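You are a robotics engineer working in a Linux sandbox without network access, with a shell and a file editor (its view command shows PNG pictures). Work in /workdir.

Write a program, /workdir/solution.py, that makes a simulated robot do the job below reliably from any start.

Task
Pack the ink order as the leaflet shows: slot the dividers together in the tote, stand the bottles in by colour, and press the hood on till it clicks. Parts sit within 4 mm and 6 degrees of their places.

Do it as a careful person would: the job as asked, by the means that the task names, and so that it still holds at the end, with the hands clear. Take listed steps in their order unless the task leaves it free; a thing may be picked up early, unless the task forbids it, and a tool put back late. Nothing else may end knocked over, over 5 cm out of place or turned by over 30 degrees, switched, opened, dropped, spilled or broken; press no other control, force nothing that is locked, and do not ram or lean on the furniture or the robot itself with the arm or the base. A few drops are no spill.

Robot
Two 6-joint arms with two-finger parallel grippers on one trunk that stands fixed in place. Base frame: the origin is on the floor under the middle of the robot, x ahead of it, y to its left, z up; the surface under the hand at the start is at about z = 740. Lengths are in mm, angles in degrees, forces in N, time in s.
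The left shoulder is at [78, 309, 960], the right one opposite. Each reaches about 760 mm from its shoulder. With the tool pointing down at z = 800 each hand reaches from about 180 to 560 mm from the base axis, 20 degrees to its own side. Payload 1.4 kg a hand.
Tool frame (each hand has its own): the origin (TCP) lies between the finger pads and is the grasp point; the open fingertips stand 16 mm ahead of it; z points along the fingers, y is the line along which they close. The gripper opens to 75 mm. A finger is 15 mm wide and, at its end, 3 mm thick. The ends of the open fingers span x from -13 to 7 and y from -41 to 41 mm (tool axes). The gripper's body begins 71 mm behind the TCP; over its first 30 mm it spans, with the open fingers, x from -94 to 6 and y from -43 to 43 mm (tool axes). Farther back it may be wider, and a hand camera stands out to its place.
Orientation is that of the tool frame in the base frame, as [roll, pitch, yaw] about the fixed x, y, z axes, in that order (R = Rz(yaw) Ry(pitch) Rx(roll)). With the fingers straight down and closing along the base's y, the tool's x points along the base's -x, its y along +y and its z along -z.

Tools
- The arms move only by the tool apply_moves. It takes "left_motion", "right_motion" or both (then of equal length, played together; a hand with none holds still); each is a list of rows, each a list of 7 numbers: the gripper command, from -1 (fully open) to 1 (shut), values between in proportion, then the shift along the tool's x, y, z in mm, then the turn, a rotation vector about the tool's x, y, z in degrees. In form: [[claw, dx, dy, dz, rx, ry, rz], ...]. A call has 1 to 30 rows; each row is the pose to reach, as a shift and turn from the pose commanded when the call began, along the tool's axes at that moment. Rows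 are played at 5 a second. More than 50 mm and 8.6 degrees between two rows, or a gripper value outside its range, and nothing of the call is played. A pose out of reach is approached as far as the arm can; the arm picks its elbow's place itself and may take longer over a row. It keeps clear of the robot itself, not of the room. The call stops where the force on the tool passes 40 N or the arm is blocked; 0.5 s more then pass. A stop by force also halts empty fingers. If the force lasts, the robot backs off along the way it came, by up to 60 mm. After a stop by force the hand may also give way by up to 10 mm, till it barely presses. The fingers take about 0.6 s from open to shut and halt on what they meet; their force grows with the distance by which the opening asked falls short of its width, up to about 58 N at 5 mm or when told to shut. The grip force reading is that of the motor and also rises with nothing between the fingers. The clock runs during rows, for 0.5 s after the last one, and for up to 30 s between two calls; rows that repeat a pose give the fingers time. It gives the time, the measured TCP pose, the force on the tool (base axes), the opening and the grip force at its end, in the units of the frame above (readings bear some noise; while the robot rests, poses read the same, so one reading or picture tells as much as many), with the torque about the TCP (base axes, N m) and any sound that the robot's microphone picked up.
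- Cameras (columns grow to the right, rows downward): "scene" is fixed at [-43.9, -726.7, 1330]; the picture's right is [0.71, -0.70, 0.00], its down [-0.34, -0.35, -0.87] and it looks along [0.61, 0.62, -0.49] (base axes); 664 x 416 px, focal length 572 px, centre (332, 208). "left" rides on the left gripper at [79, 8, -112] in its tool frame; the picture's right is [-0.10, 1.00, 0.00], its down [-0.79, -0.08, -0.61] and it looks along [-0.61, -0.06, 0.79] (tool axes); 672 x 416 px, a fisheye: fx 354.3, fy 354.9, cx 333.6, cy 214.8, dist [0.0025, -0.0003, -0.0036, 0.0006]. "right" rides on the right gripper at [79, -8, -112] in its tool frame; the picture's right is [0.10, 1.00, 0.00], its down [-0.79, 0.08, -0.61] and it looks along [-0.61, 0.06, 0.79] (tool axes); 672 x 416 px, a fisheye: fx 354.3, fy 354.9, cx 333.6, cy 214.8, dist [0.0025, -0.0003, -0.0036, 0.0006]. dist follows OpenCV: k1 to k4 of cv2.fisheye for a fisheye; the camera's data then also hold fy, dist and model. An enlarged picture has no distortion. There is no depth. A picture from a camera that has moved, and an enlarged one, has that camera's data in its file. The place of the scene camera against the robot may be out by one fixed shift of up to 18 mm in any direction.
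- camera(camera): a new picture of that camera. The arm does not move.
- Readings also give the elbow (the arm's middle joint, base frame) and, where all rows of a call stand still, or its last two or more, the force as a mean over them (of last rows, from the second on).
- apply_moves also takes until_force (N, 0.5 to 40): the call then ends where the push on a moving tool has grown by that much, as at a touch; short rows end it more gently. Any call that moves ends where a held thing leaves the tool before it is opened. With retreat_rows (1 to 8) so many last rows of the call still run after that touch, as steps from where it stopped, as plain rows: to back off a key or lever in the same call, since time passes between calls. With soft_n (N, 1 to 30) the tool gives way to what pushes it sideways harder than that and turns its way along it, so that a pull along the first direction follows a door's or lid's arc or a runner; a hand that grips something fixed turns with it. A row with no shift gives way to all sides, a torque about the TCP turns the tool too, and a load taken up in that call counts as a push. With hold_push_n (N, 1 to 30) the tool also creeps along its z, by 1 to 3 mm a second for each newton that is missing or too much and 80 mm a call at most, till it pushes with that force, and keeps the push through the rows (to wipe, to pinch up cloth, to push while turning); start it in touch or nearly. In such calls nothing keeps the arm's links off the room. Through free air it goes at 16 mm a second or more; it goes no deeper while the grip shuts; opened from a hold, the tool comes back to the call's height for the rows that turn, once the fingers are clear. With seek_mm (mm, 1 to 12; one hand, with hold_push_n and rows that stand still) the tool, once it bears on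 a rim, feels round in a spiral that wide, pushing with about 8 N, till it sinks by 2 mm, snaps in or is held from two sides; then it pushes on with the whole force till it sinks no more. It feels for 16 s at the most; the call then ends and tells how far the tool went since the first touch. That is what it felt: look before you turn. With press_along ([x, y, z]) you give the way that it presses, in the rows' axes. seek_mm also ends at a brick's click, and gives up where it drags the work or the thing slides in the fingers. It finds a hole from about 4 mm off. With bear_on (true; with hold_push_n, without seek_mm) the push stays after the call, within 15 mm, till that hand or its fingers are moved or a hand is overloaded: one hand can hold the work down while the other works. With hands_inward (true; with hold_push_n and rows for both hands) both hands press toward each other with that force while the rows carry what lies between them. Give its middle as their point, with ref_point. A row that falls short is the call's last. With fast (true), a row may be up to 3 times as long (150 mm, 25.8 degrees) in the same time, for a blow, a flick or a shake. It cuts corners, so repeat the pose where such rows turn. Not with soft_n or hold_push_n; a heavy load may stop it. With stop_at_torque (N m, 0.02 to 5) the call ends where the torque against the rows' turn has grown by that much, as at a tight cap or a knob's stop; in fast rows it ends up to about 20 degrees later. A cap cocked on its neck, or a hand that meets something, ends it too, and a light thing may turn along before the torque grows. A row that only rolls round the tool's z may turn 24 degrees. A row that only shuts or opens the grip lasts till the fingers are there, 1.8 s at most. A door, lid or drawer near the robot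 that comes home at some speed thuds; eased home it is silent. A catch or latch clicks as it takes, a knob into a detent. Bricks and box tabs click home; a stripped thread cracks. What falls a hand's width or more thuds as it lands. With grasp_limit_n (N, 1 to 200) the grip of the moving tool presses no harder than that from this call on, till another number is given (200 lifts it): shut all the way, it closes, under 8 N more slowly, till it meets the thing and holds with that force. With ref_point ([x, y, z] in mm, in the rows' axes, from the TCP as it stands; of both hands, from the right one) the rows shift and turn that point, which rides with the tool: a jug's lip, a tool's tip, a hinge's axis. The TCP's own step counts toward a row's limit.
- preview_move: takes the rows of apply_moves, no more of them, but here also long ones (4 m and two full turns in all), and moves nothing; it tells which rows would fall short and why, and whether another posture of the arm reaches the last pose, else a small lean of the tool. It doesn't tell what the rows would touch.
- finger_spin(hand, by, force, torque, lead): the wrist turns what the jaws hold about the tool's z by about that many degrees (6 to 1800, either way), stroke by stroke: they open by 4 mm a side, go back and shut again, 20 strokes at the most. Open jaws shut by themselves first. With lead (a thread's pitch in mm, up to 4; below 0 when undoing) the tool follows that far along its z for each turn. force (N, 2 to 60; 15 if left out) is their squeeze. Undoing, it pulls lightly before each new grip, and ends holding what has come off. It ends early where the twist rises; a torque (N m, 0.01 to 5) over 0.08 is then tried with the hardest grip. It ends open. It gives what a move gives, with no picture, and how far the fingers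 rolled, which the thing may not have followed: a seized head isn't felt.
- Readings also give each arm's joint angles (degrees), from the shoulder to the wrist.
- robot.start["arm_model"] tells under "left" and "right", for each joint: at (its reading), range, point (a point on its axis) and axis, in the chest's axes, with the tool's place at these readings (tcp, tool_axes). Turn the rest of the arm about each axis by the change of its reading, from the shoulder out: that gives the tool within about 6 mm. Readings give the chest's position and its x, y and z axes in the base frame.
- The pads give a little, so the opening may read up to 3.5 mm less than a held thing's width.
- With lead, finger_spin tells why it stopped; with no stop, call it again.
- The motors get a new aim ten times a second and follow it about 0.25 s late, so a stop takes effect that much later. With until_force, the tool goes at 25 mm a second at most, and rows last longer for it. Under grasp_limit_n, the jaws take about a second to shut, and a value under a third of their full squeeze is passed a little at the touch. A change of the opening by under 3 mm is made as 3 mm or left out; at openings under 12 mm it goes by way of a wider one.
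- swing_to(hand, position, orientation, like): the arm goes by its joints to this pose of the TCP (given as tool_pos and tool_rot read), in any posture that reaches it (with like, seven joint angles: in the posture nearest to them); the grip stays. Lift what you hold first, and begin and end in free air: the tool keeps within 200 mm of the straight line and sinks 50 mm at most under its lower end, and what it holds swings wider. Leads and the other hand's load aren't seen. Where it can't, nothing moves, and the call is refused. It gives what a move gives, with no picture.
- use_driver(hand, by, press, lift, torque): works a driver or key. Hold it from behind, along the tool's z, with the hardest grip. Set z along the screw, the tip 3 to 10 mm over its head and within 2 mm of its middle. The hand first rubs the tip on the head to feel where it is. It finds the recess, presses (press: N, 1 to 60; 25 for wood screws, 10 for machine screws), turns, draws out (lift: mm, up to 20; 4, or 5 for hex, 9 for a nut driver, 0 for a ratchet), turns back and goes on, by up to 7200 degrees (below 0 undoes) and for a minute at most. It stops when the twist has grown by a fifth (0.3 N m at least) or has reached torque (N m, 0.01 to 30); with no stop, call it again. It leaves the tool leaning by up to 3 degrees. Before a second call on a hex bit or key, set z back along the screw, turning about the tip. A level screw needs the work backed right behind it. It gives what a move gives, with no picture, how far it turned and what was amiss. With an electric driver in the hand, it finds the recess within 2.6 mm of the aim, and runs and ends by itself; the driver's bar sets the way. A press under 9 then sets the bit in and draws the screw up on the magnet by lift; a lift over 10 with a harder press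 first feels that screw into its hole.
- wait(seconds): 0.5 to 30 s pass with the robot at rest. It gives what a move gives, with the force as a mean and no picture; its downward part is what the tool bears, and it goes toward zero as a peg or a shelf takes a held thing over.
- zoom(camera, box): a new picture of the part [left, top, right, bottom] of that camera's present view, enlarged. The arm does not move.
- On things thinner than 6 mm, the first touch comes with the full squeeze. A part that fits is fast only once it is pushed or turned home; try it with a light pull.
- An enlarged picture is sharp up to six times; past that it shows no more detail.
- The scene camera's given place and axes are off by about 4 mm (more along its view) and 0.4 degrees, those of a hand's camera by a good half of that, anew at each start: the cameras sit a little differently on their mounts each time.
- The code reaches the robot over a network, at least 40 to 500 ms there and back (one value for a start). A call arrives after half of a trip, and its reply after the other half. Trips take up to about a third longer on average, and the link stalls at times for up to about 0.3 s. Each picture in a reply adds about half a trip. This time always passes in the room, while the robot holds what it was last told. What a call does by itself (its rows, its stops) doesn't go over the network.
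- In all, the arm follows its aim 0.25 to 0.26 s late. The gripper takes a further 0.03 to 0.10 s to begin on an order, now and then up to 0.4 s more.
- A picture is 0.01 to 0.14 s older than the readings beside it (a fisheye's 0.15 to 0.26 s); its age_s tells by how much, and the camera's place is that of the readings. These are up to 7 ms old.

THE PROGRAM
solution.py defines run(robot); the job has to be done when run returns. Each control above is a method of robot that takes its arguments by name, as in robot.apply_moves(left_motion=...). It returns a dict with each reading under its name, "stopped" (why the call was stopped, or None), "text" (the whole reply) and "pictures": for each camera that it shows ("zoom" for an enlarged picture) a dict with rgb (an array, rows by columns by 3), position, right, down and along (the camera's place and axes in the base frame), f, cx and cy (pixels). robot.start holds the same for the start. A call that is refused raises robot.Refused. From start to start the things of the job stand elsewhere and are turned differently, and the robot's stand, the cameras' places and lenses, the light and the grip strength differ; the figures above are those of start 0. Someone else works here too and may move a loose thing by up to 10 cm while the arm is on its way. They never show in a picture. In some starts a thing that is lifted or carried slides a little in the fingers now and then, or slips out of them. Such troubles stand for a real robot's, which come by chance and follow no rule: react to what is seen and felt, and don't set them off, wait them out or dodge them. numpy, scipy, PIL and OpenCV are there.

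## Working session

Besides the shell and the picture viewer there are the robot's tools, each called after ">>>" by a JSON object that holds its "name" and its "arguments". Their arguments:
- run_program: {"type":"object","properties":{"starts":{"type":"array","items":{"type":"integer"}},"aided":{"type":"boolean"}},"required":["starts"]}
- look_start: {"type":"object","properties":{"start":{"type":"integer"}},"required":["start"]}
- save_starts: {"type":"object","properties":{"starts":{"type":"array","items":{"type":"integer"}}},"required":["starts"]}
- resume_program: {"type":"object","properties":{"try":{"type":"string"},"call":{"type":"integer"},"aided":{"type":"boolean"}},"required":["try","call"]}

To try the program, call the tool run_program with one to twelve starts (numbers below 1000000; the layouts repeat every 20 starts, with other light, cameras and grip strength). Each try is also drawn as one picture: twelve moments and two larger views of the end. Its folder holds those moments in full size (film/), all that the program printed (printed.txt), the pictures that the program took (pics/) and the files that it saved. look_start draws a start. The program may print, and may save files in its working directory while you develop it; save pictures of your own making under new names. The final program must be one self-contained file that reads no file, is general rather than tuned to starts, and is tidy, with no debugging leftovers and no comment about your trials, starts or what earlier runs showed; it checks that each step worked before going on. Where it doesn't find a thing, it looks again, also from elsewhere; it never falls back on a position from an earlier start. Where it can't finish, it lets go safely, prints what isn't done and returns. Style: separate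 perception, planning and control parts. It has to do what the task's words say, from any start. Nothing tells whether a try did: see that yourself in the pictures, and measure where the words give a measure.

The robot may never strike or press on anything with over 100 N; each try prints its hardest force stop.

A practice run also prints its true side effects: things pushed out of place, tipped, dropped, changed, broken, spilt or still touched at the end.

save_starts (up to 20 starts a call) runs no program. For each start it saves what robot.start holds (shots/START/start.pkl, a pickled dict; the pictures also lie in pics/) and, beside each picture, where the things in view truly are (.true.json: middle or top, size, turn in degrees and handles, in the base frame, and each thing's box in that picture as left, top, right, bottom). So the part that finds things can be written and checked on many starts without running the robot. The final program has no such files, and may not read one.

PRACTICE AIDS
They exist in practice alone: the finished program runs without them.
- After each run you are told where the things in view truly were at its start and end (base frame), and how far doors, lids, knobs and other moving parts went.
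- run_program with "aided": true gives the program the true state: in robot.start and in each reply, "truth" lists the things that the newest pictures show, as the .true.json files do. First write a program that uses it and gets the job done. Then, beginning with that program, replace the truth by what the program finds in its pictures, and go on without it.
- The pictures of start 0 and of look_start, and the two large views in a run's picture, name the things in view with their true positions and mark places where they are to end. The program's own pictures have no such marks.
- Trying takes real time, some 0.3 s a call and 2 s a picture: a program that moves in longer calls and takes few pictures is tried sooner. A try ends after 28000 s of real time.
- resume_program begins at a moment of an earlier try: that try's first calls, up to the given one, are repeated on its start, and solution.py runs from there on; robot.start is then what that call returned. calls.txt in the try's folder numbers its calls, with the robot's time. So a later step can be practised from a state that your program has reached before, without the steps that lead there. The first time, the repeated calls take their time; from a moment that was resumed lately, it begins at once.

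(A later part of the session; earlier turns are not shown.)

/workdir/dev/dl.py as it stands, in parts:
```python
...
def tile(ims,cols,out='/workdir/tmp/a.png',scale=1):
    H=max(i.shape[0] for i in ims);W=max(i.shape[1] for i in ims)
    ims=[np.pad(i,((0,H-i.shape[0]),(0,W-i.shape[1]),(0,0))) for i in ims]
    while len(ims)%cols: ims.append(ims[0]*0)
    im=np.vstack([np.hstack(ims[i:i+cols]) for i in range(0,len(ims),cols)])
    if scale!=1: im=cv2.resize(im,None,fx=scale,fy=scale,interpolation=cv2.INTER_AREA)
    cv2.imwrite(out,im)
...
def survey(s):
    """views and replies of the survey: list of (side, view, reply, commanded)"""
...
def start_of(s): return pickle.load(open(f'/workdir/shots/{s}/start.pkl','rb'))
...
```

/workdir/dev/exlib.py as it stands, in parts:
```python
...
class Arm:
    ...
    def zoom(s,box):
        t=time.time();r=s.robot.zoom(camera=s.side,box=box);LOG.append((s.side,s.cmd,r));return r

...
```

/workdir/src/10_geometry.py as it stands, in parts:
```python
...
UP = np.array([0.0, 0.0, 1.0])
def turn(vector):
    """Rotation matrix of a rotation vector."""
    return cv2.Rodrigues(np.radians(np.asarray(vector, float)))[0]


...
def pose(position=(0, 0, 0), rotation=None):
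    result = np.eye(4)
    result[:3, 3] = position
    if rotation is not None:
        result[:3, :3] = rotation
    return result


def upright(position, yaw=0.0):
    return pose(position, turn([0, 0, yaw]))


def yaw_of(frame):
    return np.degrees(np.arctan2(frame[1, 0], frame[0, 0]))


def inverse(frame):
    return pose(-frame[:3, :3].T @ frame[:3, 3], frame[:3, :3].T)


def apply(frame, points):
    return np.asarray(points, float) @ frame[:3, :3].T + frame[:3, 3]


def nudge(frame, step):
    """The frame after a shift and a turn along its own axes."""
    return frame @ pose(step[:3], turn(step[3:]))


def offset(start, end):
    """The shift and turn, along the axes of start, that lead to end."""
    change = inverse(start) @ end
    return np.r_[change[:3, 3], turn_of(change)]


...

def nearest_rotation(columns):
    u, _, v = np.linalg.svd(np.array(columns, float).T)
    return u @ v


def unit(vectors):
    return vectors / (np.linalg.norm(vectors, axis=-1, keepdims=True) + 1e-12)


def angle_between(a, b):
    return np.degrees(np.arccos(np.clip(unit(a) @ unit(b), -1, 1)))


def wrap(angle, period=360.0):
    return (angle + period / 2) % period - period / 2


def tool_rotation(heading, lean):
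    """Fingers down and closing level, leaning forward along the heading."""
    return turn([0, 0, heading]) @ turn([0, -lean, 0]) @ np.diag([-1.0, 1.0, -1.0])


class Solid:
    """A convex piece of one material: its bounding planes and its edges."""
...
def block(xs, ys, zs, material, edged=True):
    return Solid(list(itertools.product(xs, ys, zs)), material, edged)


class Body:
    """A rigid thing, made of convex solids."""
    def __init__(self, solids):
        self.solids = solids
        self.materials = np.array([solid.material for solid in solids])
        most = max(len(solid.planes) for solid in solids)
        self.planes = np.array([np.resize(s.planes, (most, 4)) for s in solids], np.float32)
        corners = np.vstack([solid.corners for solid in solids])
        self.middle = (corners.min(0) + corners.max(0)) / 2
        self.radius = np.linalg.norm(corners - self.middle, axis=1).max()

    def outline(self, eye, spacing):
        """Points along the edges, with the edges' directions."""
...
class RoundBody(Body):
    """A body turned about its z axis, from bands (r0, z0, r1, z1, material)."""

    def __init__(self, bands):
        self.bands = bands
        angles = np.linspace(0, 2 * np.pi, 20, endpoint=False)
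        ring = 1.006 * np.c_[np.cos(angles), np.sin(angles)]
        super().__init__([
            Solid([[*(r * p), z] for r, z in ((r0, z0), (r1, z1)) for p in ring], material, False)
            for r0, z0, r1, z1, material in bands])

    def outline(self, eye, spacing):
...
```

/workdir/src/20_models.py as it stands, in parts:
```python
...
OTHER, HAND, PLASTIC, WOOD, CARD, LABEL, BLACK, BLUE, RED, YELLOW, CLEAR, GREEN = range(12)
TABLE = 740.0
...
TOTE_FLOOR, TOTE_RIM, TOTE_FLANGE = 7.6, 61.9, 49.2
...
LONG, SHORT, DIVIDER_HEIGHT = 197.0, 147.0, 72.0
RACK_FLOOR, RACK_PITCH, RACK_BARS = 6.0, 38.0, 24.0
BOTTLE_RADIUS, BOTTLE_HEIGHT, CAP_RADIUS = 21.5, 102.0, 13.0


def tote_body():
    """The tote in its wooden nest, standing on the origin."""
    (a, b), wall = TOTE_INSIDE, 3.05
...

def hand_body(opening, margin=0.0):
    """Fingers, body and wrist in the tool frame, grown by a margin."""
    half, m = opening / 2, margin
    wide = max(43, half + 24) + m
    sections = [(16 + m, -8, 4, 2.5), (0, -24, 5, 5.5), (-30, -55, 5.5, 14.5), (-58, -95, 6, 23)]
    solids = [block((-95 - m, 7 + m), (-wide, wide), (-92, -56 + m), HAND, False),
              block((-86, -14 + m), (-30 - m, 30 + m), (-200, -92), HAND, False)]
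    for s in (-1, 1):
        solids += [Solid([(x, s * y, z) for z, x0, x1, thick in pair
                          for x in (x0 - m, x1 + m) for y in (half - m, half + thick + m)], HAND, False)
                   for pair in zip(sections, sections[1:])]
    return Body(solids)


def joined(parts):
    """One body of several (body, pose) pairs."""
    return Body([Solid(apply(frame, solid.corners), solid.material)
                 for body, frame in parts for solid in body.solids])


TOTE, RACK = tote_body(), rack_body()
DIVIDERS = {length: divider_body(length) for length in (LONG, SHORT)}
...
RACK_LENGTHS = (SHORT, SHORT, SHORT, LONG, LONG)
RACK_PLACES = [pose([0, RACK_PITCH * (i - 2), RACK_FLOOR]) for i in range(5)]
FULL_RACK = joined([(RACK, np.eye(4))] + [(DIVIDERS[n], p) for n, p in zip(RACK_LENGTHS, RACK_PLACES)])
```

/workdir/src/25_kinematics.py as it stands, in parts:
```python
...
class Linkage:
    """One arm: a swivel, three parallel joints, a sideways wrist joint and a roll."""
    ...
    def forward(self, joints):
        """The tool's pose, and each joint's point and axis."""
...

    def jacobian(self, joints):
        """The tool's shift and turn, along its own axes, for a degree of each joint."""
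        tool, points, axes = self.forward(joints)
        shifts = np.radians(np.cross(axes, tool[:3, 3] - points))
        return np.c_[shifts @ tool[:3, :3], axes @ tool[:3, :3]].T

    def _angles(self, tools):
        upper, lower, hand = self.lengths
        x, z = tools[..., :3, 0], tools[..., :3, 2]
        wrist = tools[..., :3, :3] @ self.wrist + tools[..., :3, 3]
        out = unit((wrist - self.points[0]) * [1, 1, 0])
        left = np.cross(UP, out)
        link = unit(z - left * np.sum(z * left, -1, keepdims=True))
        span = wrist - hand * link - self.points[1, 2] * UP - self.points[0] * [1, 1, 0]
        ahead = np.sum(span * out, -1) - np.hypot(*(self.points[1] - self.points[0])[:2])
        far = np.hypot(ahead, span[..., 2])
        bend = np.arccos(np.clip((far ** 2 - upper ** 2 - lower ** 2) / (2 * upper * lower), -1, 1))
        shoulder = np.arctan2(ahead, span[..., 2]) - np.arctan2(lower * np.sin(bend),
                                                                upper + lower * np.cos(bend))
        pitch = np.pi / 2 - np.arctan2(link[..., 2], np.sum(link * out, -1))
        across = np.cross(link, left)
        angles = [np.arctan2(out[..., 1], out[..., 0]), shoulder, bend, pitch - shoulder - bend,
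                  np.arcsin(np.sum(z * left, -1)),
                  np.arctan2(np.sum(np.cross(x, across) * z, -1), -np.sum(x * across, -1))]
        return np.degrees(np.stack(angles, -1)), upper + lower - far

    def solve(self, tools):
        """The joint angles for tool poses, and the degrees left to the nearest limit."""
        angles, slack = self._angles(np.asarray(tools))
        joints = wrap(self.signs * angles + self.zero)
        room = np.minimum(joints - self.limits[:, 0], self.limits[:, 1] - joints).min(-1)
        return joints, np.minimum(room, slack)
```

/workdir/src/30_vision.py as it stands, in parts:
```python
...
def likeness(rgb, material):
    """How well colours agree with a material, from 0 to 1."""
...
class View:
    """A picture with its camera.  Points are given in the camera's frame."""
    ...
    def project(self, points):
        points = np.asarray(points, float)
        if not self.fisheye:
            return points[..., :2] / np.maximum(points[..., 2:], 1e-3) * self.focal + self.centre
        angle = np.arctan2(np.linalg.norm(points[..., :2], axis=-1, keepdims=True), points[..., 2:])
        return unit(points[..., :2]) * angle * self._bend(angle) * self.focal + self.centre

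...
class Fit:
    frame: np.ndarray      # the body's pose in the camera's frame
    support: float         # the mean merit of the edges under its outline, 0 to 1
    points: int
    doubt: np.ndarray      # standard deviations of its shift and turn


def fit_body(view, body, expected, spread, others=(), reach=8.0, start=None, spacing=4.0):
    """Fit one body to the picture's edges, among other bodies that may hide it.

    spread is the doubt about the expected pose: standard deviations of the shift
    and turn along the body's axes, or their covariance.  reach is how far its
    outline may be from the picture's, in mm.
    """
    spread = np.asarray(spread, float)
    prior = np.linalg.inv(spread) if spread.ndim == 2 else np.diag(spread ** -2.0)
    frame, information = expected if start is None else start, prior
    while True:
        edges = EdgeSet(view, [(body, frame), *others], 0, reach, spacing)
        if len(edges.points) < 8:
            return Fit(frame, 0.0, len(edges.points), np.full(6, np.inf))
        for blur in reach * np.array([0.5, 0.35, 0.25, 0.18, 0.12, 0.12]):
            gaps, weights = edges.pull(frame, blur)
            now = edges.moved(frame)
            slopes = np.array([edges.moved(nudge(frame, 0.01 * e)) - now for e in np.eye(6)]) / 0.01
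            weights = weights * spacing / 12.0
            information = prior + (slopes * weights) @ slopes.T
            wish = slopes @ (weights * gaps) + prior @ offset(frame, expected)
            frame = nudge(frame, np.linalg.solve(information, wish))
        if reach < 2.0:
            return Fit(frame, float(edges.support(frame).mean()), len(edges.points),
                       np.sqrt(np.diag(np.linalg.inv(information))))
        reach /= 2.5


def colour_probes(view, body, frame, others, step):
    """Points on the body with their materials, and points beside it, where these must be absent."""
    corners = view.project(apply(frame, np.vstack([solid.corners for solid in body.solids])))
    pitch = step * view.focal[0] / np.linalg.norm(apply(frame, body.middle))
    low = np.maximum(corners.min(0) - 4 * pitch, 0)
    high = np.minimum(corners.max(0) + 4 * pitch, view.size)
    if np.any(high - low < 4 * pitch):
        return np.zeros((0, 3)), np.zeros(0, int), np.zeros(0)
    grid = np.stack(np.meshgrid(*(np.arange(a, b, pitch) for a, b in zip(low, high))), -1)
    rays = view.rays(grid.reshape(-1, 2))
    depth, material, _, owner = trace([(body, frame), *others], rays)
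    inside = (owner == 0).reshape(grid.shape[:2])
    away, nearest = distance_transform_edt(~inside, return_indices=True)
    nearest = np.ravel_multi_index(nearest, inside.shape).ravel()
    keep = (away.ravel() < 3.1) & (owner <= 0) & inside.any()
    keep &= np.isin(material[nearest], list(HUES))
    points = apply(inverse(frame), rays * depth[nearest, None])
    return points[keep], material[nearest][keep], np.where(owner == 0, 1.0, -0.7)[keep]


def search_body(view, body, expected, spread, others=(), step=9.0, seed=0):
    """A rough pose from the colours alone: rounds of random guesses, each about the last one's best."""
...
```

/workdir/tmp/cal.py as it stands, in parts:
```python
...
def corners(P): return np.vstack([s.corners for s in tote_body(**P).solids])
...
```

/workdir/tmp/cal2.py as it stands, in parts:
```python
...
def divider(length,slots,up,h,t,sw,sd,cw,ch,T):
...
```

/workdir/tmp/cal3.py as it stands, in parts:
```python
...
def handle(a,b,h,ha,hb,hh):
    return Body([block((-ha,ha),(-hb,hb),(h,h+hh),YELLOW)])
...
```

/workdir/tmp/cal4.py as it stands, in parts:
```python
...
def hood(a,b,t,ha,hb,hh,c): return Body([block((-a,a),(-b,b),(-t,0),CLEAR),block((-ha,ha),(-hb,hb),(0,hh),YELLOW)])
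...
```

```bash
cd /workdir
python - <<'EOF'
p='/workdir/src/20_models.py';s=open(p).read()
s=s.replace("""BOTTLE_RADIUS, BOTTLE_HEIGHT, CAP_RADIUS = 21.5, 102.0, 13.0
""","""BOTTLE_RADIUS, BOTTLE_HEIGHT, CAP_RADIUS = 21.5, 102.0, 13.0
HOOD_SIZE = (105.5, 80.6, 67.0)  # half length, half width, height
HANDLE_SIZE = (33.3, 7.2, 24.0)
FULL_OPENING = 75.0
""")
s=s.replace('''def joined(parts):''','''def hand_probes(opening):
    """Points on the fingers, and on the rest of the hand, for telling what it would touch."""
    half, wide = opening / 2, max(43, opening / 2 + 24)
    fingers = [(x, s * y, z) for z in (16, 8, 0, -8, -18, -30, -44) for s in (-1, 1)
               for x0, x1, thick in [[np.interp(-z, -FINGER[:, 0], FINGER[:, k]) for k in (1, 2, 3)]]
               for x in np.linspace(x0, x1, 3) for y in (half, half + thick)]
    rest = [(x, y, z) for x in (-95, -60, -25, 7) for y in np.linspace(-wide, wide, 5) for z in (-58, -92)]
    rest += list(itertools.product((73, 88, 102), (-20, 0, 20), (-137, -123, -109)))
    rest += [(x, 0, -123) for x in (15, 35, 55)]
    rest += [(-44 + 38 * np.cos(a), 38 * np.sin(a), z) for a in np.arange(6) * np.pi / 3
             for z in (-130, -180, -240)]
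    return np.array(fingers), np.array(rest, float)


def joined(parts):''')
s=s.replace("""    sections = [(16 + m, -8, 4, 2.5), (0, -24, 5, 5.5), (-30, -55, 5.5, 14.5), (-58, -95, 6, 23)]
""","""    sections = (FINGER + [[m, 0, 0, 0], [0] * 4, [0] * 4, [0] * 4]).tolist()
""")
s=s.replace("""FULL_OPENING = 75.0
""","""FULL_OPENING = 75.0
# Sections of a finger in the tool frame: z, x from, x to, thickness.
FINGER = np.array([(16, -8, 4, 2.5), (0, -24, 5, 5.5), (-30, -55, 5.5, 14.5), (-58, -95, 6, 23)])
""")
s=s.replace('''def hand_body(''','''def hood_body(walls):
    """The hood along x, standing on the origin.  Pictures hardly show its walls."""
    (a, b, top), (c, d, high) = HOOD_SIZE, HANDLE_SIZE
    return Body([block((-c, c), (-d, d), (top, top + high), YELLOW),
                 block((-a, a), (-b, b), (0 if walls else top - 0.3, top), CLEAR)])


def hand_body(''')
s+='''HOOD, HOOD_HULL = hood_body(walls=False), hood_body(walls=True)
HANDLE = Body(HOOD.solids[:1])
BOTTLE_HULL = RoundBody([(22, 0, 22, 74, OTHER), (14, 74, 14, BOTTLE_HEIGHT, OTHER)], sides=8)
TOTE_HULL = Body(
    [block((-95, 95), (-120, 120), (0, 18), OTHER)]
    + [block((74.5 * s, 83.5 * s), (-108.5, 108.5), (0, TOTE_RIM), OTHER) for s in (-1, 1)]
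    + [block((-83.5, 83.5), (93.5 * s, 108.5 * s), (0, TOTE_RIM), OTHER) for s in (-1, 1)])
RACK_HULL = Body([block((-61, 61), (-95, 95), (0, RACK_BARS), OTHER)])
# The room that the leaflet may take up, in the tote's frame.
LEAFLET_HULL = Body([Solid([(x, y, z) for x, z in ((125, 0), (215, 270), (400, 0), (400, 270))
                            for y in (-240, 240)], OTHER)])
'''
open(p,'w').write(s)
p='/workdir/src/10_geometry.py';s=open(p).read()
s=s.replace("""    def __init__(self, bands):
        self.bands = bands
        angles = np.linspace(0, 2 * np.pi, 20, endpoint=False)
        ring = 1.006 * np.c_[np.cos(angles), np.sin(angles)]""","""    def __init__(self, bands, sides=20):
        self.bands = bands
        angles = np.linspace(0, 2 * np.pi, sides, endpoint=False)
        ring = np.c_[np.cos(angles), np.sin(angles)] / np.cos(np.pi / sides) ** 0.5""")
s=s.replace("""        corners = np.vstack([solid.corners for solid in solids])
        self.middle = (corners.min(0) + corners.max(0)) / 2
        self.radius = np.linalg.norm(corners - self.middle, axis=1).max()
""","""        self.corners = np.vstack([solid.corners for solid in solids])
        self.middle = (self.corners.min(0) + self.corners.max(0)) / 2
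        self.radius = np.linalg.norm(self.corners - self.middle, axis=1).max()
""")
s=s.replace('''def nearest_rotation(''','''def turned_about(frame, point, rotation_vector):
    return pose(point) @ pose(rotation=turn(rotation_vector)) @ pose(-np.asarray(point)) @ frame


def slopes_of(function, size, step=1e-3):
    """The Jacobian at zero of a function of a vector."""
    here = function(np.zeros(size))
    return np.array([function(step * e) - here for e in np.eye(size)]).T / step


def nearest_rotation(''')
open(p,'w').write(s)
p='/workdir/src/30_vision.py';s=open(p).read()
s=s.replace("np.vstack([solid.corners for solid in body.solids])","body.corners")
s=s.replace("    doubt: np.ndarray      # standard deviations of its shift and turn","    doubt: np.ndarray      # the covariance of its shift and turn")
s=s.replace("np.full(6, np.inf))","np.linalg.inv(prior))").replace("np.sqrt(np.diag(np.linalg.inv(information))))","np.linalg.inv(information))")
s+='''

def find_body(view, body, expected, spread, others=(), enough=0.5, tries=4, marker=None):
    """Fit a body where it is expected, and failing that wherever its colours show it to be."""
    best = fit_body(view, body, expected, spread, others)
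    for seed in range(tries):
        if best.support >= enough and best.points >= 30:
            break
        marker = marker or body
        start = search_body(view, marker, expected, spread, others, min(9, marker.radius / 10), seed)
        fit = fit_body(view, body, expected, spread, others, start=start)
        best = max(best, fit, key=lambda found: found.support * min(found.points, 60))
    return best
'''
open(p,'w').write(s)
EOF
cat > src/40_scene.py <<'EOF'


# =============================================================================
# Perception, part 2: where the hands and the things truly are.
# =============================================================================

class Failure(Exception):
    """A step that could not be done."""


class Calibration:
    """A Kalman filter over the errors of both arms' readings, with the tote as its landmark.

    An arm has an offset in each joint and one of the tool; the tote has x, y and yaw.
    """

    def __init__(self, linkages):
        self.linkages = linkages
        self.slices = {"left": slice(0, 12), "right": slice(12, 24)}
        self.state = np.r_[np.zeros(24), 540.0, -30.0, 0.0]
        self.doubt = np.diag(np.r_[np.tile([1, 3, 4, 4, 2, 3.5, 3, 3, 3, 0.5, 0.5, 0.5], 2), 45, 60, 6] ** 2)
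        self.last = {side: linkage.at for side, linkage in linkages.items()}
        for side, y in (("left", 150), ("right", -150)):
            joints = linkages[side].solve(pose([480, y, 850], tool_rotation(0, 20)))[0]
            slopes = slopes_of(lambda change: self.tool(side, joints, change)[:3, 3], 27)
            self._update(slopes, np.zeros(3), np.eye(3) * 6.0 ** 2)

    def tool(self, side, joints, change=0):
        errors = (self.state + change)[self.slices[side]]
        return nudge(self.linkages[side].forward(joints + errors[:6])[0], errors[6:])

    def tote(self, change=0):
        x, y, yaw = (self.state + change)[24:]
        return upright([x, y, TABLE], yaw)

    def joints(self, side, tools):
        """The readings at which the tool truly has these poses, and the room left to the limits."""
        linkage, errors = self.linkages[side], self.state[self.slices[side]]
        joints, slack = linkage.solve(np.asarray(tools) @ inverse(nudge(np.eye(4), errors[6:])))
        return joints - errors[:6], np.minimum(slack, linkage.room(joints - errors[:6]))

    def drift(self, side, joints):
        """The errors change a little with the posture, and the joints have some play."""
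        moved = np.abs(joints - self.last[side])
        play = np.minimum(moved, [0.2, 0.1, 0.1, 0.1, 0.1, 0.1]) + 0.012 * moved + 0.02
        shift = 0.3 + 0.02 * np.linalg.norm(moved)
        index = np.arange(27)[self.slices[side]]
        self.doubt[index, index] += np.r_[play, [shift] * 3, [shift / 6] * 3] ** 2
        self.last[side] = joints

    def expect(self, side, joints, mount, frame=None):
        """A thing's pose in the camera's frame, and its slopes by the state; the tote by default."""
        def seen(change=0):
            where = self.tote(change) if frame is None else frame
            return inverse(self.tool(side, joints, change) @ mount) @ where

        self.drift(side, joints)
        expected = seen()
        return expected, slopes_of(lambda change: offset(expected, seen(change)), 27)

    def learn(self, side, joints, mount, fit):
        """Take in a fit of the tote."""
        noise = fit.doubt + np.diag([0.15, 0.15, 0.15, 0.05, 0.05, 0.05]) ** 2
        before, doubt = self.state.copy(), self.doubt.copy()
        for _ in range(3):
            self.doubt = doubt.copy()
            expected, slopes = self.expect(side, joints, mount)
            surprise = offset(expected, fit.frame) + slopes @ (self.state - before)
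            self.state = before.copy()
            self._update(slopes, surprise, noise)

    def _update(self, slopes, surprise, noise):
        gain = self.doubt @ slopes.T @ np.linalg.inv(slopes @ self.doubt @ slopes.T + noise)
        self.state = self.state + gain @ surprise
        self.doubt = self.doubt - gain @ slopes @ self.doubt
        self.doubt = (self.doubt + self.doubt.T) / 2


@dataclass(eq=False)
class Thing:
    name: str
    body: Body                  # its shape in pictures
    hull: Body                  # its shape as an obstacle
    place: np.ndarray           # its pose in its holder's frame
    holder: object = None       # a hand, the tote, or None for the table
    colour: int = OTHER

    @property
    def frame(self):
        return self.place if self.holder is None else self.holder.frame @ self.place

    def move_to(self, frame, holder=None):
        self.holder = holder
        self.place = frame if holder is None else inverse(holder.frame) @ frame


class Tote:
    name, body, hull, holder = "tote", TOTE, TOTE_HULL, None

    def __init__(self, calibration):
        self.calibration = calibration

    @property
    def frame(self):
        return self.calibration.tote()


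class Scene:
    """What is known of the things, and how pictures bring it up to date."""

    def __init__(self, calibration, hands):
        self.calibration, self.hands = calibration, hands
        self.tote = Tote(calibration)
        self.things = [self.tote]
        self.rack = self.hood = None
        self.dividers = []

    def add(self, thing):
        self.things.append(thing)
        return thing

    def bottles(self):
        return [thing for thing in self.things if thing.hull is BOTTLE_HULL]

    def hiding(self, hand, *apart):
        """The bodies that may hide something from a hand's camera, in the camera's frame."""
        to_camera = inverse(hand.camera)
        placed = [(hand_body(other.opening, 3 if other is hand else 4), to_camera @ other.frame)
                  for other in self.hands.values()]
        return placed + [(HANDLE if thing is self.hood else thing.body, to_camera @ thing.frame)
                         for thing in self.things if thing not in apart]

    def spread(self, hand, frame, own):
        """The doubt about a thing's pose in a hand's picture: its own, and that about the hand."""
        slopes = self.calibration.expect(hand.side, hand.joints, hand.mount, frame)[1]
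        return np.diag(np.square(own)) + slopes @ self.calibration.doubt @ slopes.T

    def fix_on_tote(self, hand, view):
        """Correct a hand's readings by where its picture shows the tote."""
        state = (hand.side, hand.joints, hand.mount)
        expected, slopes = self.calibration.expect(*state)
        spread = slopes @ self.calibration.doubt @ slopes.T + np.diag([2, 2, 2, 0.6, 0.6, 0.6]) ** 2
        fit = find_body(view, TOTE, expected, spread, self.hiding(hand, self.tote))
        if fit.support < 0.42 or fit.points < 50:
            return False
        self.calibration.learn(*state, fit)
        return True

    def measure(self, hand, view, thing, own, least=0.4, frame=None):
        """Update a thing's pose from a hand's picture; own is the doubt about it."""
        frame = thing.frame if frame is None else frame
        fit = find_body(view, thing.body, inverse(hand.camera) @ frame, self.spread(hand, frame, own),
                        self.hiding(hand, thing), marker=HANDLE if thing is self.hood else None)
        if fit.support < least or fit.points < 20:
            return False
        thing.move_to(hand.camera @ fit.frame, thing.holder)
        return True

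    def find_rack(self, hand, view):
        """The rack with its five dividers, to the left of the tote."""
        rack = Thing("rack", FULL_RACK, RACK_HULL, self.tote.frame @ pose([-10, 250, 0]))
        if not self.measure(hand, view, rack, [35, 20, 1, 0.3, 0.3, 7], 0.48):
            return False
        self.rack = self.add(Thing("rack", RACK, RACK_HULL, rack.frame))
        for length, place in zip(RACK_LENGTHS, RACK_PLACES):
            name = "long divider" if length == LONG else "short divider"
            self.dividers.append(self.add(Thing(name, DIVIDERS[length], DIVIDERS[length], place, self.rack)))
        return True

    def find_hood(self, hand, view):
        """The hood on the table, by its yellow handle."""
        count, _, stats, middles = cv2.connectedComponentsWithStats(
            (likeness(view.rgb, YELLOW) > 0.5).astype(np.uint8))
        if self.hood is None:
            self.hood = self.add(Thing("hood", HOOD, HOOD_HULL, pose([0, 2000, TABLE])))
        for blob in sorted(range(1, count), key=lambda index: -stats[index, cv2.CC_STAT_AREA])[:3]:
            spot = on_level(hand.camera, view.rays(middles[blob]), TABLE + HOOD_SIZE[2] + HANDLE_SIZE[2] / 2)
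            if stats[blob, cv2.CC_STAT_AREA] < 150 or not 200 < spot[0] < 850:
                continue
            for yaw in (yaw_of(self.hood.frame), -35, 35):
                if self.measure(hand, view, self.hood, [6, 6, 1, 0.3, 0.3, 15], 0.42,
                                upright([*spot[:2], TABLE], yaw)):
                    return True
        return False


def on_level(camera, rays, height):
    """Where rays from a camera meet a level plane."""
    rays = rays @ camera[:3, :3].T
    return camera[:3, 3] + rays * (height - camera[2, 3]) / np.minimum(rays[..., 2:], -1e-3)
EOF
python - <<'EOF'
p='/workdir/src/25_kinematics.py';s=open(p).read()
i=s.index("    def solve(self, tools):")
s=s[:i]+'''    def solve(self, tools):
        """The joint angles for tool poses, and the reach that is left, in mm."""
        angles, slack = self._angles(np.asarray(tools))
        return wrap(self.signs * angles + self.zero), slack

    def room(self, joints):
        """The degrees left to the nearest joint limit, or to a nearly straight elbow."""
        to_limit = np.minimum(joints - self.limits[:, 0], self.limits[:, 1] - joints).min(-1)
        return np.minimum(to_limit - 2, joints[..., 2] - self.zero[2] - 8)
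'''
i=s.index("    def jacobian(");j=s.index("    def _angles(")
s=s[:i]+s[j:]
open(p,'w').write(s)
EOF
cat > src/50_planning.py <<'EOF'


# =============================================================================
# Planning: grasps, clearances and paths.
# =============================================================================

AMPLE = 30.0            # a clearance beyond which more makes no difference
FINGER_CREDIT = 9.0     # the fingers may come this much closer to things than the rest of the hand


def obstacles(scene, hand, *apart):
    """What a hand must keep clear of, as (body, pose) pairs."""
    placed = [(thing.hull, thing.frame) for thing in scene.things if thing not in apart]
    placed += [(hand_body(other.opening, 10), other.frame)
               for other in scene.hands.values() if other is not hand]
    return placed + [(LEAFLET_HULL, scene.tote.frame)]


def clearance(frames, points, placed):
    """For each pose, the least distance of the points that ride on it from the table and the bodies."""
    frames = np.asarray(frames)
    cloud = (points @ frames[:, :3, :3].transpose(0, 2, 1) + frames[:, None, :3, 3]).reshape(-1, 3)
    least = np.minimum(cloud[:, 2] - TABLE, AMPLE)
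    for body, frame in placed:
        local = apply(inverse(frame), cloud)
        near = np.all((local > body.corners.min(0) - AMPLE) & (local < body.corners.max(0) + AMPLE), 1)
        if near.any():
            least[near] = np.minimum(least[near], body.clearance(local[near]))
    return least.reshape(len(frames), -1).min(1)


def hand_clearance(tools, opening, placed):
    fingers, rest = hand_probes(opening)
    return np.minimum(clearance(tools, fingers, placed) + FINGER_CREDIT, clearance(tools, rest, placed))


def within_reach(hand, tool, pivot, most=40):
    """The joints for a pose, tipped toward the robot about a pivot if it is out of reach, and that tip."""
    outward = unit((tool[:3, 3] - hand.linkage.points[0]) * [1, 1, 0])
    tips = np.arange(0, most + 0.1, 0.5)
    joints, room = hand.joints_for([turned_about(tool, pivot, tip * np.cross(outward, UP)) for tip in tips])
    first = np.flatnonzero(room >= 1)
    return (joints[first[0]], tips[first[0]]) if len(first) else (None, np.inf)


def straight_path(hand, goal, pivot=(0, 0, 0), step=10.0):
    """Joints along a straight line of the tool; pivot is in the tool frame."""
    start = hand.frame
    change = offset(start, goal)
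    count = int(max(np.linalg.norm(change[:3]) / step, np.linalg.norm(change[3:]) / 4)) + 1
    tools = [nudge(start, change * share) for share in np.arange(1, count + 1) / count]
    path = [within_reach(hand, tool, apply(tool, pivot))[0] for tool in tools]
    if any(joints is None for joints in path):
        raise Failure(f"the {hand.side} hand cannot reach there")
    return np.array(path)


def free_path(scene, hand, goal_joints):
    """Joints from here to the goal, over an arch as high as it takes to clear the things."""
    start, load = hand.joints, hand.load
    placed = obstacles(scene, hand, load)
    change = offset(hand.frame, hand.tool_at(goal_joints))
    count = int(max(np.linalg.norm(change[:3]) / 18, np.linalg.norm(change[3:]) / 3.5,
                    np.abs(goal_joints - start).max() / 4)) + 3
    share = np.linspace(0, 1, count + 1)
    progress = (1 - np.cos(np.pi * share)) / 2
    best = (-np.inf, None)
    for arch in (0, 2, 4, 7, 10, 14):
        path = start + np.outer(progress, goal_joints - start)
        path[:, 1] -= arch * np.minimum(1, 1.3 * np.sin(np.pi * share))
        tools = np.array([hand.tool_at(joints) for joints in path])
        gaps = hand_clearance(tools, hand.opening, placed)
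        if load is not None:
            gaps = np.minimum(gaps, clearance(tools @ load.place, surface_points(load.hull), placed))
        wanted = np.minimum(22, np.minimum(gaps[0] - 2 + 90 * progress, gaps[-1] - 2 + 90 * (1 - progress)))
        shortfall = np.min(gaps - wanted)
        if shortfall >= 0:
            return path[1:]
        if shortfall > best[0]:
            best = (shortfall, path[1:])
    if best[0] < -16:
        raise Failure(f"the {hand.side} hand has no free way")
    return best[1]


def surface_points(body):
    return np.vstack([body.corners, Body.outline(body, None, 15.0)[0]])


@dataclass
class Transfer:
    """One hand's way of taking a thing from where it is to a goal."""
    hand: object
    source: np.ndarray      # the thing's pose, among those that look the same
    grip: np.ndarray        # the tool's pose in the thing's frame
    goal: np.ndarray
    cost: float


def end_costs(hand, frames, grip, opening, rise, placed):
    """What it costs to hold a thing at each of its poses, and to rise from there."""
    tools = np.asarray(frames) @ grip
    joints, room = hand.joints_for(tools)
    room = np.minimum(room, hand.joints_for(pose([0, 0, rise]) @ tools)[1] + 6)
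    costs = np.full(len(tools), np.inf)
    able = room >= 1
    if able.any():
        gaps = hand_clearance(tools[able], opening, placed)
        costs[able] = (np.where(gaps < 5, np.inf, 0.35 * np.maximum(24 - gaps, 0) ** 2)
                       + 0.3 * np.maximum(11 - room[able], 0) ** 2 + 0.04 * np.abs(joints[able, 5]))
    return costs


def plan_transfer(scene, hand, thing, sources, goals, grips, opening, rises):
    """The cheapest transfer among (grip, cost) pairs, or None."""
    placed = obstacles(scene, hand, thing)
    best = None
    for grip, cost in sorted(grips, key=lambda pair: pair[1]):
        if best is not None and cost >= best.cost:
            break
        ends = []
        for frames, rise in zip((sources, goals), rises):
            costs = end_costs(hand, frames, grip, opening, rise, placed + [(thing.hull, frames[0])] * 0)
            ends.append(frames[costs.argmin()])
            cost += costs.min()
            if cost == np.inf:
                break
        if cost < (np.inf if best is None else best.cost):
            best = Transfer(hand, ends[0], grip, ends[1], cost)
    return best


def divider_grips(length):
    """Grips on the top edge, between the slots, by leaning along the divider."""
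    spots = {LONG: ((-25, 0), (25, 0), (-72, 9)), SHORT: ((-3, 0), (-50, 9))}[length]
    return [(pose([x, 0, DIVIDER_HEIGHT - 10], tool_rotation(0, lean)), cost + 0.5 * abs(lean - 20))
            for x, cost in spots for lean in np.arange(5, 76, 2.5)]


def bottle_grips():
    return [(pose([0, 0, BOTTLE_HEIGHT - 9], tool_rotation(0, lean)), 0.5 * abs(lean - 20))
            for lean in range(10, 66, 5)]


def hood_grips():
    return [(pose([x, 0, HOOD_SIZE[2] + 17], tool_rotation(0, lean)), 0.4 * abs(x) + 0.5 * lean)
            for x in (0, -18) for lean in np.arange(15, 76, 2.5)]


def alike(frame, yaws):
    return np.array([nudge(frame, [0, 0, 0, 0, 0, yaw]) for yaw in yaws])
EOF
cat > src/60_control.py <<'EOF'


# =============================================================================
# Control: one hand, on joints that are soft, stick and have play.
# =============================================================================

DEAD_BAND = np.array([0.25, 0.85, 0.55, 0.5, 0.4, 0.45])    # by how much a moving joint trails its aim
SWIVEL_PLAY = np.array([0.3, 0, 0, 0, 0, 0])
WIDE_VIEW = [70, 0, 600, 60]


class Hand:
    def __init__(self, robot, side, calibration):
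        self.robot, self.side, self.calibration = robot, side, calibration
        self.linkage = calibration.linkages[side]
        self._take(robot.start)
        self.aim, self.aim_known = self.read, True
        self.mount = inverse(self.read) @ View(robot.start["pictures"][side]).camera
        self.pressure = np.zeros(6)     # where each joint stands in its dead band, from -1 to 1
        self.claw, self.load = -1.0, None

    @property
    def frame(self):
        return self.tool_at(self.joints)

    @property
    def camera(self):
        return self.frame @ self.mount

    def tool_at(self, joints):
        return self.calibration.tool(self.side, joints)

    def joints_for(self, tools):
        return self.calibration.joints(self.side, tools)

    def _take(self, reply):
        angles = Rotation.from_euler("xyz", reply[f"{self.side}_tool_rot"], degrees=True)
        self._set(pose(reply[f"{self.side}_tool_pos"], angles.as_matrix()))
        self.opening = float(reply[f"{self.side}_grip_width"])
        self.force = np.array(reply[f"{self.side}_wrist_force"], float)
        self.reply = reply

    def _set(self, read):
        self.read, self.joints = read, self.linkage.solve(read)[0]

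    def look(self, points=None):
        """A picture of the whole view below the fingers, or an enlarged one of some points."""
        box = WIDE_VIEW if points is None else self._box(points)
        view = View(self.robot.zoom(camera=self.side, box=box)["pictures"]["zoom"])
        self._set(view.camera @ inverse(self.mount))
        return view

    def _box(self, points):
        lens = View(self.robot.start["pictures"][self.side])
        seen = apply(inverse(self.camera), points)
        flat = seen[:, :2] / np.maximum(seen[:, 2:], 1)
        middle, half = (flat.min(0) + flat.max(0)) / 2, np.ptp(flat, axis=0).max() / 2 + 0.03
        left, right = lens.project([[middle[0] + s * half, middle[1], 1] for s in (-1, 1)])
        row = (left[1] + right[1]) / 2
        if half > 0.9 or row < 10 or left[0] < 0 or right[0] > lens.size[0]:
            return WIDE_VIEW
        return [int(left[0]), int(row) - 10, int(right[0]), int(row) + 10]

    def _play(self, aims, **options):
        """Send the joints' aims, a row each.  Tells why the call stopped, if it did."""
        poses = [self.linkage.forward(aim)[0] for aim in aims]
        before, lead = self.joints, self.linkage.solve(self.aim)[0] - self.joints
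        rows = []
        for target in poses:
            start = rows[-1] if rows else self.aim
            change = offset(start, target)
            count = int(max(np.linalg.norm(change[:3]) / 45, np.linalg.norm(change[3:]) / 8)) + 1
            rows += [nudge(start, change * (k + 1) / count) for k in range(count)]
        stopped = None
        while rows and not stopped:
            batch, rows = rows[:30], rows[30:]
            motion = [[self.claw, *map(float, offset(self.aim, row))] for row in batch]
            self._take(self.robot.apply_moves(**{f"{self.side}_motion": motion}, **options))
            stopped = self.reply["stopped"]
            if stopped or "out of reach" in self.reply["text"]:
                self.aim, self.aim_known = self.read, False
            else:
                self.aim = batch[-1]
        moved = self.joints - before
        change = self.linkage.solve(self.aim)[0] - self.joints - lead
        self.pressure = np.clip(self.pressure + change / DEAD_BAND + 4 * moved * (np.abs(moved) > 0.15), -1, 1)
        return stopped

    def follow(self, path, **options):
        """Go through these joint angles, with each aim led by the joint's dead band."""
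        aims, last, pressure = [], self.joints, self.pressure
        for joints in path:
            pressure = np.clip(pressure + (joints - last) / 0.06, -1, 1)
            aims.append(joints + pressure * DEAD_BAND)
            last = joints
        stopped = self._play(aims + aims[-1:], **options)
        if not stopped:
            self.pressure = pressure
        return stopped

    def creep(self, point, wish, tolerances):
        """A small shift and turn, along the axes of point (a pose that rides with the tool).

        Every joint that moves adds some error, most of all one that turns back, so only
        those move that bring the point closest to the wish, measured in tolerances.
        """
        rider = inverse(self.frame) @ point
        slopes = slopes_of(lambda change: offset(point, self.tool_at(self.joints + change) @ rider), 6)
        slopes, wish = slopes / np.c_[tolerances], np.asarray(wish) / tolerances
        effect = np.sum(slopes ** 2, 0)
        best = (np.inf, None)
        for chosen in itertools.product((0, 1), repeat=6):
            used = slopes * chosen
            change = np.linalg.solve(used.T @ used + 0.02 * np.eye(6), used.T @ wish)
            error = (0.07 + 0.1 * np.abs(np.sign(change) - self.pressure) * (DEAD_BAND + SWIVEL_PLAY)) * chosen
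            cost = np.sum((used @ change - wish) ** 2) + effect @ error ** 2 + 0.02 * change @ change
            if cost < best[0] and self.linkage.room(self.joints + change) > -1:
                best = (cost, change)
        if best[1] is None or not best[1].any():
            return False
        change = best[1]
        pressure = np.where(change == 0, 0.5 * self.pressure, np.sign(change))
        backlash = SWIVEL_PLAY * np.sign(change) * (change * self.pressure < 0)
        aim = self.linkage.solve(self.aim)[0] + (pressure - self.pressure) * DEAD_BAND + backlash
        count = int(np.abs(change).max() / 1.0) + 1
        self._play([aim + change * min(k, count) / count for k in range(1, count + 2)])
        return True

    def set_opening(self, opening):
        self.claw = 1 - 2 * opening / FULL_OPENING
        self._play([self.linkage.solve(self.aim)[0]] * 2)

    def reset_aim(self):
        """After a stop the commanded pose is not known; in free air, command one outright."""
        if not self.aim_known:
            self.aim, self.aim_known = self.read, True
            angles = Rotation.from_matrix(self.read[:3, :3]).as_euler("xyz", degrees=True)
            try:
                self._take(self.robot.swing_to(
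                    hand=self.side, position=self.read[:3, 3].tolist(), orientation=angles.tolist(),
                    like=list(map(float, self.reply[f"{self.side}_joint angles"]))))
            except self.robot.Refused:
                self.aim_known = False
EOF
cat > tmp/t10.py <<'EOF'
import sys;sys.path.insert(0,'dev');sys.path.insert(0,'tmp')
from dl import *
class R: pass
def setup(s):
    r=R();r.start=start_of(s);C=Calibration({a:Linkage(r.start,a) for a in('left','right')});H={a:Hand(r,a,C) for a in('left','right')};return r,C,H,Scene(C,H)
def at(H,rec):
    side,v,rep,G=rec;H[side]._take(rep);H[side]._set(v.camera@inverse(H[side].mount));return H[side],v
def desc(t): return None if t is None else f'g{t.grip[0,3]:.0f} l{angle_between(t.grip[:3,2],-UP):.0f} c{t.cost:.0f}'
if __name__=='__main__':
  for s in range(int(sys.argv[1]),20,2):
    r,C,H,sc=setup(s);S=survey(s);t=time.time();home=H['right'].read
    ok=[sc.fix_on_tote(*at(H,S[2])),sc.fix_on_tote(*at(H,S[7]))];H['right']._set(home)
    ok+=[sc.fix_on_tote(*at(H,S[5])),sc.fix_on_tote(*at(H,S[2])),sc.find_rack(*at(H,S[1])),sc.find_hood(*at(H,S[0]))]
    out=[]
    for i,goal in ((3,upright([25,0,7.6],-90)),(4,upright([-25,0,7.6],-90)),(0,upright([0,-50,7.6])),(1,upright([0,0,7.6])),(2,upright([0,50,7.6]))):
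        d=sc.dividers[i];G=sc.tote.frame@goal
        out.append(desc(plan_transfer(sc,H['left'],d,alike(d.frame,(0,180)),alike(G,(0,180)),divider_grips(RACK_LENGTHS[i]),16,(30,65 if i>2 else 82))));d.move_to(G,sc.tote)
    out.append(desc(plan_transfer(sc,H['left'],sc.hood,alike(sc.hood.frame,(0,180)),alike(sc.tote.frame@upright([0,0,49],-90),(0,180)),hood_grips(),30,(30,68))))
    print(s,np.array(ok,int),C.state[24:].round(),sc.rack.frame[:3,3].round(),sc.hood.frame[:3,3].round(),'|',*out,'%.1fs'%(time.time()-t),sep=' ',flush=True)
EOF
export OMP_NUM_THREADS=1; (python tmp/t10.py 0 > tmp/o0 2>&1 & python tmp/t10.py 1 > tmp/o1 2>&1; wait); cat tmp/o0 tmp/o1
```

```text
0 [1 1 1 1 1 1] [537. -10.  -1.] [565. 224. 738.] [483. 453. 740.] | g-72 l40 c70 g-25 l25 c5 g-3 l38 c44 g-3 l33 c35 g-3 l33 c34 g0 l50 c29 2.5s
2 [1 1 1 1 1 1] [537.  -7.  -1.] [529. 241. 738.] [419. 466. 739.] | g-72 l38 c45 g-25 l23 c4 g-3 l38 c44 g-3 l33 c35 g-3 l33 c34 g0 l48 c28 2.6s
4 [1 1 1 1 1 1] [537. -61.  -0.] [528. 184. 737.] [593. 404. 732.] | g-72 l45 c101 g-25 l33 c8 g-50 l45 c49 g-3 l38 c44 g-3 l33 c35 g0 l55 c30 1.6s
6 [1 1 1 1 1 1] [537. -55.  -0.] [537. 202. 738.] [551. 412. 739.] | None g-25 l33 c9 g-50 l45 c49 g-3 l38 c44 g-3 l33 c35 g0 l53 c29 2.3s
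8 [1 1 1 1 1 1] [539.  -8.   0.] [520. 252. 739.] [572. 474. 739.] | g-72 l38 c39 g-25 l23 c4 g-3 l38 c44 g-3 l33 c35 g-3 l33 c34 g0 l48 c27 2.3s
10 [1 1 1 1 1 1] [535. -12.  -1.] [509. 240. 739.] [640. 453. 739.] | g-72 l38 c40 g-25 l23 c4 g-3 l38 c44 g-3 l33 c35 g-3 l33 c34 g0 l48 c27 2.5s
12 [1 1 1 1 1 1] [535. -62.   1.] [527. 191. 740.] [490. 412. 739.] | None g-25 l33 c9 g-50 l45 c50 g-3 l38 c44 g-3 l33 c35 g0 l53 c29 1.9s
14 [1 1 1 1 1 1] [533.  37.   1.] [464. 292. 740.] [546. 521. 741.] | g-25 l35 c12 g-25 l20 c2 g-3 l33 c36 g-3 l33 c35 g-3 l33 c35 g0 l40 c23 2.4s
16 [1 1 1 1 1 1] [532.  -9.  -0.] [537. 240. 739.] [619. 477. 739.] | g-72 l35 c23 g-25 l20 c3 g-3 l35 c41 g-3 l33 c35 g-3 l33 c34 g0 l45 c26 2.3s
18 [1 1 1 1 1 1] [543. -11.  -0.] [546. 235. 736.] [611. 444. 738.] | g-72 l40 c81 g-25 l25 c6 g-3 l40 c49 g-3 l33 c36 g-3 l33 c35 g0 l50 c27 2.3s
1 [1 1 1 1 1 1] [537.  -9.   0.] [518. 238. 738.] [616. 473. 739.] | g-72 l38 c32 g-25 l23 c4 g-3 l38 c44 g-3 l33 c35 g-3 l33 c35 g0 l48 c26 2.4s
3 [1 1 1 1 1 1] [532. -58.  -0.] [515. 201. 740.] [505. 411. 741.] | None g-25 l30 c8 g-50 l45 c50 g-3 l35 c40 g-3 l33 c35 g0 l53 c29 2.4s
5 [1 1 1 1 1 1] [533. -10.  -0.] [547. 233. 740.] [576. 463. 738.] | g-72 l38 c43 g-25 l23 c4 g-3 l38 c44 g-3 l33 c35 g-3 l33 c34 g0 l48 c26 2.1s
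7 [1 1 1 1 1 1] [536. -12.  -1.] [539. 239. 738.] [510. 463. 740.] | g-72 l43 c109 g-25 l25 c5 g-3 l38 c43 g-3 l33 c35 g-3 l33 c34 g0 l50 c28 2.7s
9 [1 1 1 1 1 1] [540. -14.  -1.] [534. 222. 736.] [518. 416. 738.] | g-72 l43 c72 g-25 l28 c6 g-3 l40 c48 g-3 l33 c35 g-3 l33 c34 g0 l53 c29 2.3s
11 [1 1 1 1 1 1] [537. -56.  -1.] [534. 196. 736.] [529. 408. 737.] | g-72 l43 c142 g-25 l33 c9 g-50 l45 c49 g-3 l38 c44 g-3 l33 c35 g0 l53 c29 2.2s
13 [1 1 1 1 1 1] [ 536. -112.    0.] [549. 147. 739.] [517. 383. 738.] | None g-72 l33 c20 g-50 l53 c57 g-50 l45 c50 g-3 l38 c44 g0 l60 c32 2.4s
15 [1 1 1 1 1 1] [535. -13.  -1.] [521. 228. 738.] [485. 465. 738.] | g-72 l40 c47 g-25 l25 c5 g-3 l38 c44 g-3 l33 c35 g-3 l33 c35 g0 l50 c28 2.4s
17 [1 1 1 1 1 1] [533. -12.   0.] [529. 235. 740.] [586. 455. 739.] | g-72 l35 c26 g-25 l23 c4 g-3 l35 c43 g-3 l33 c36 g-3 l33 c35 g0 l48 c26 2.0s
19 [1 1 1 1 1 1] [587. -62.  -1.] [525. 187. 739.] [554. 423. 739.] | None None g-50 l50 c54 g-50 l45 c49 g-3 l40 c47 g0 l73 c45 2.7s
```

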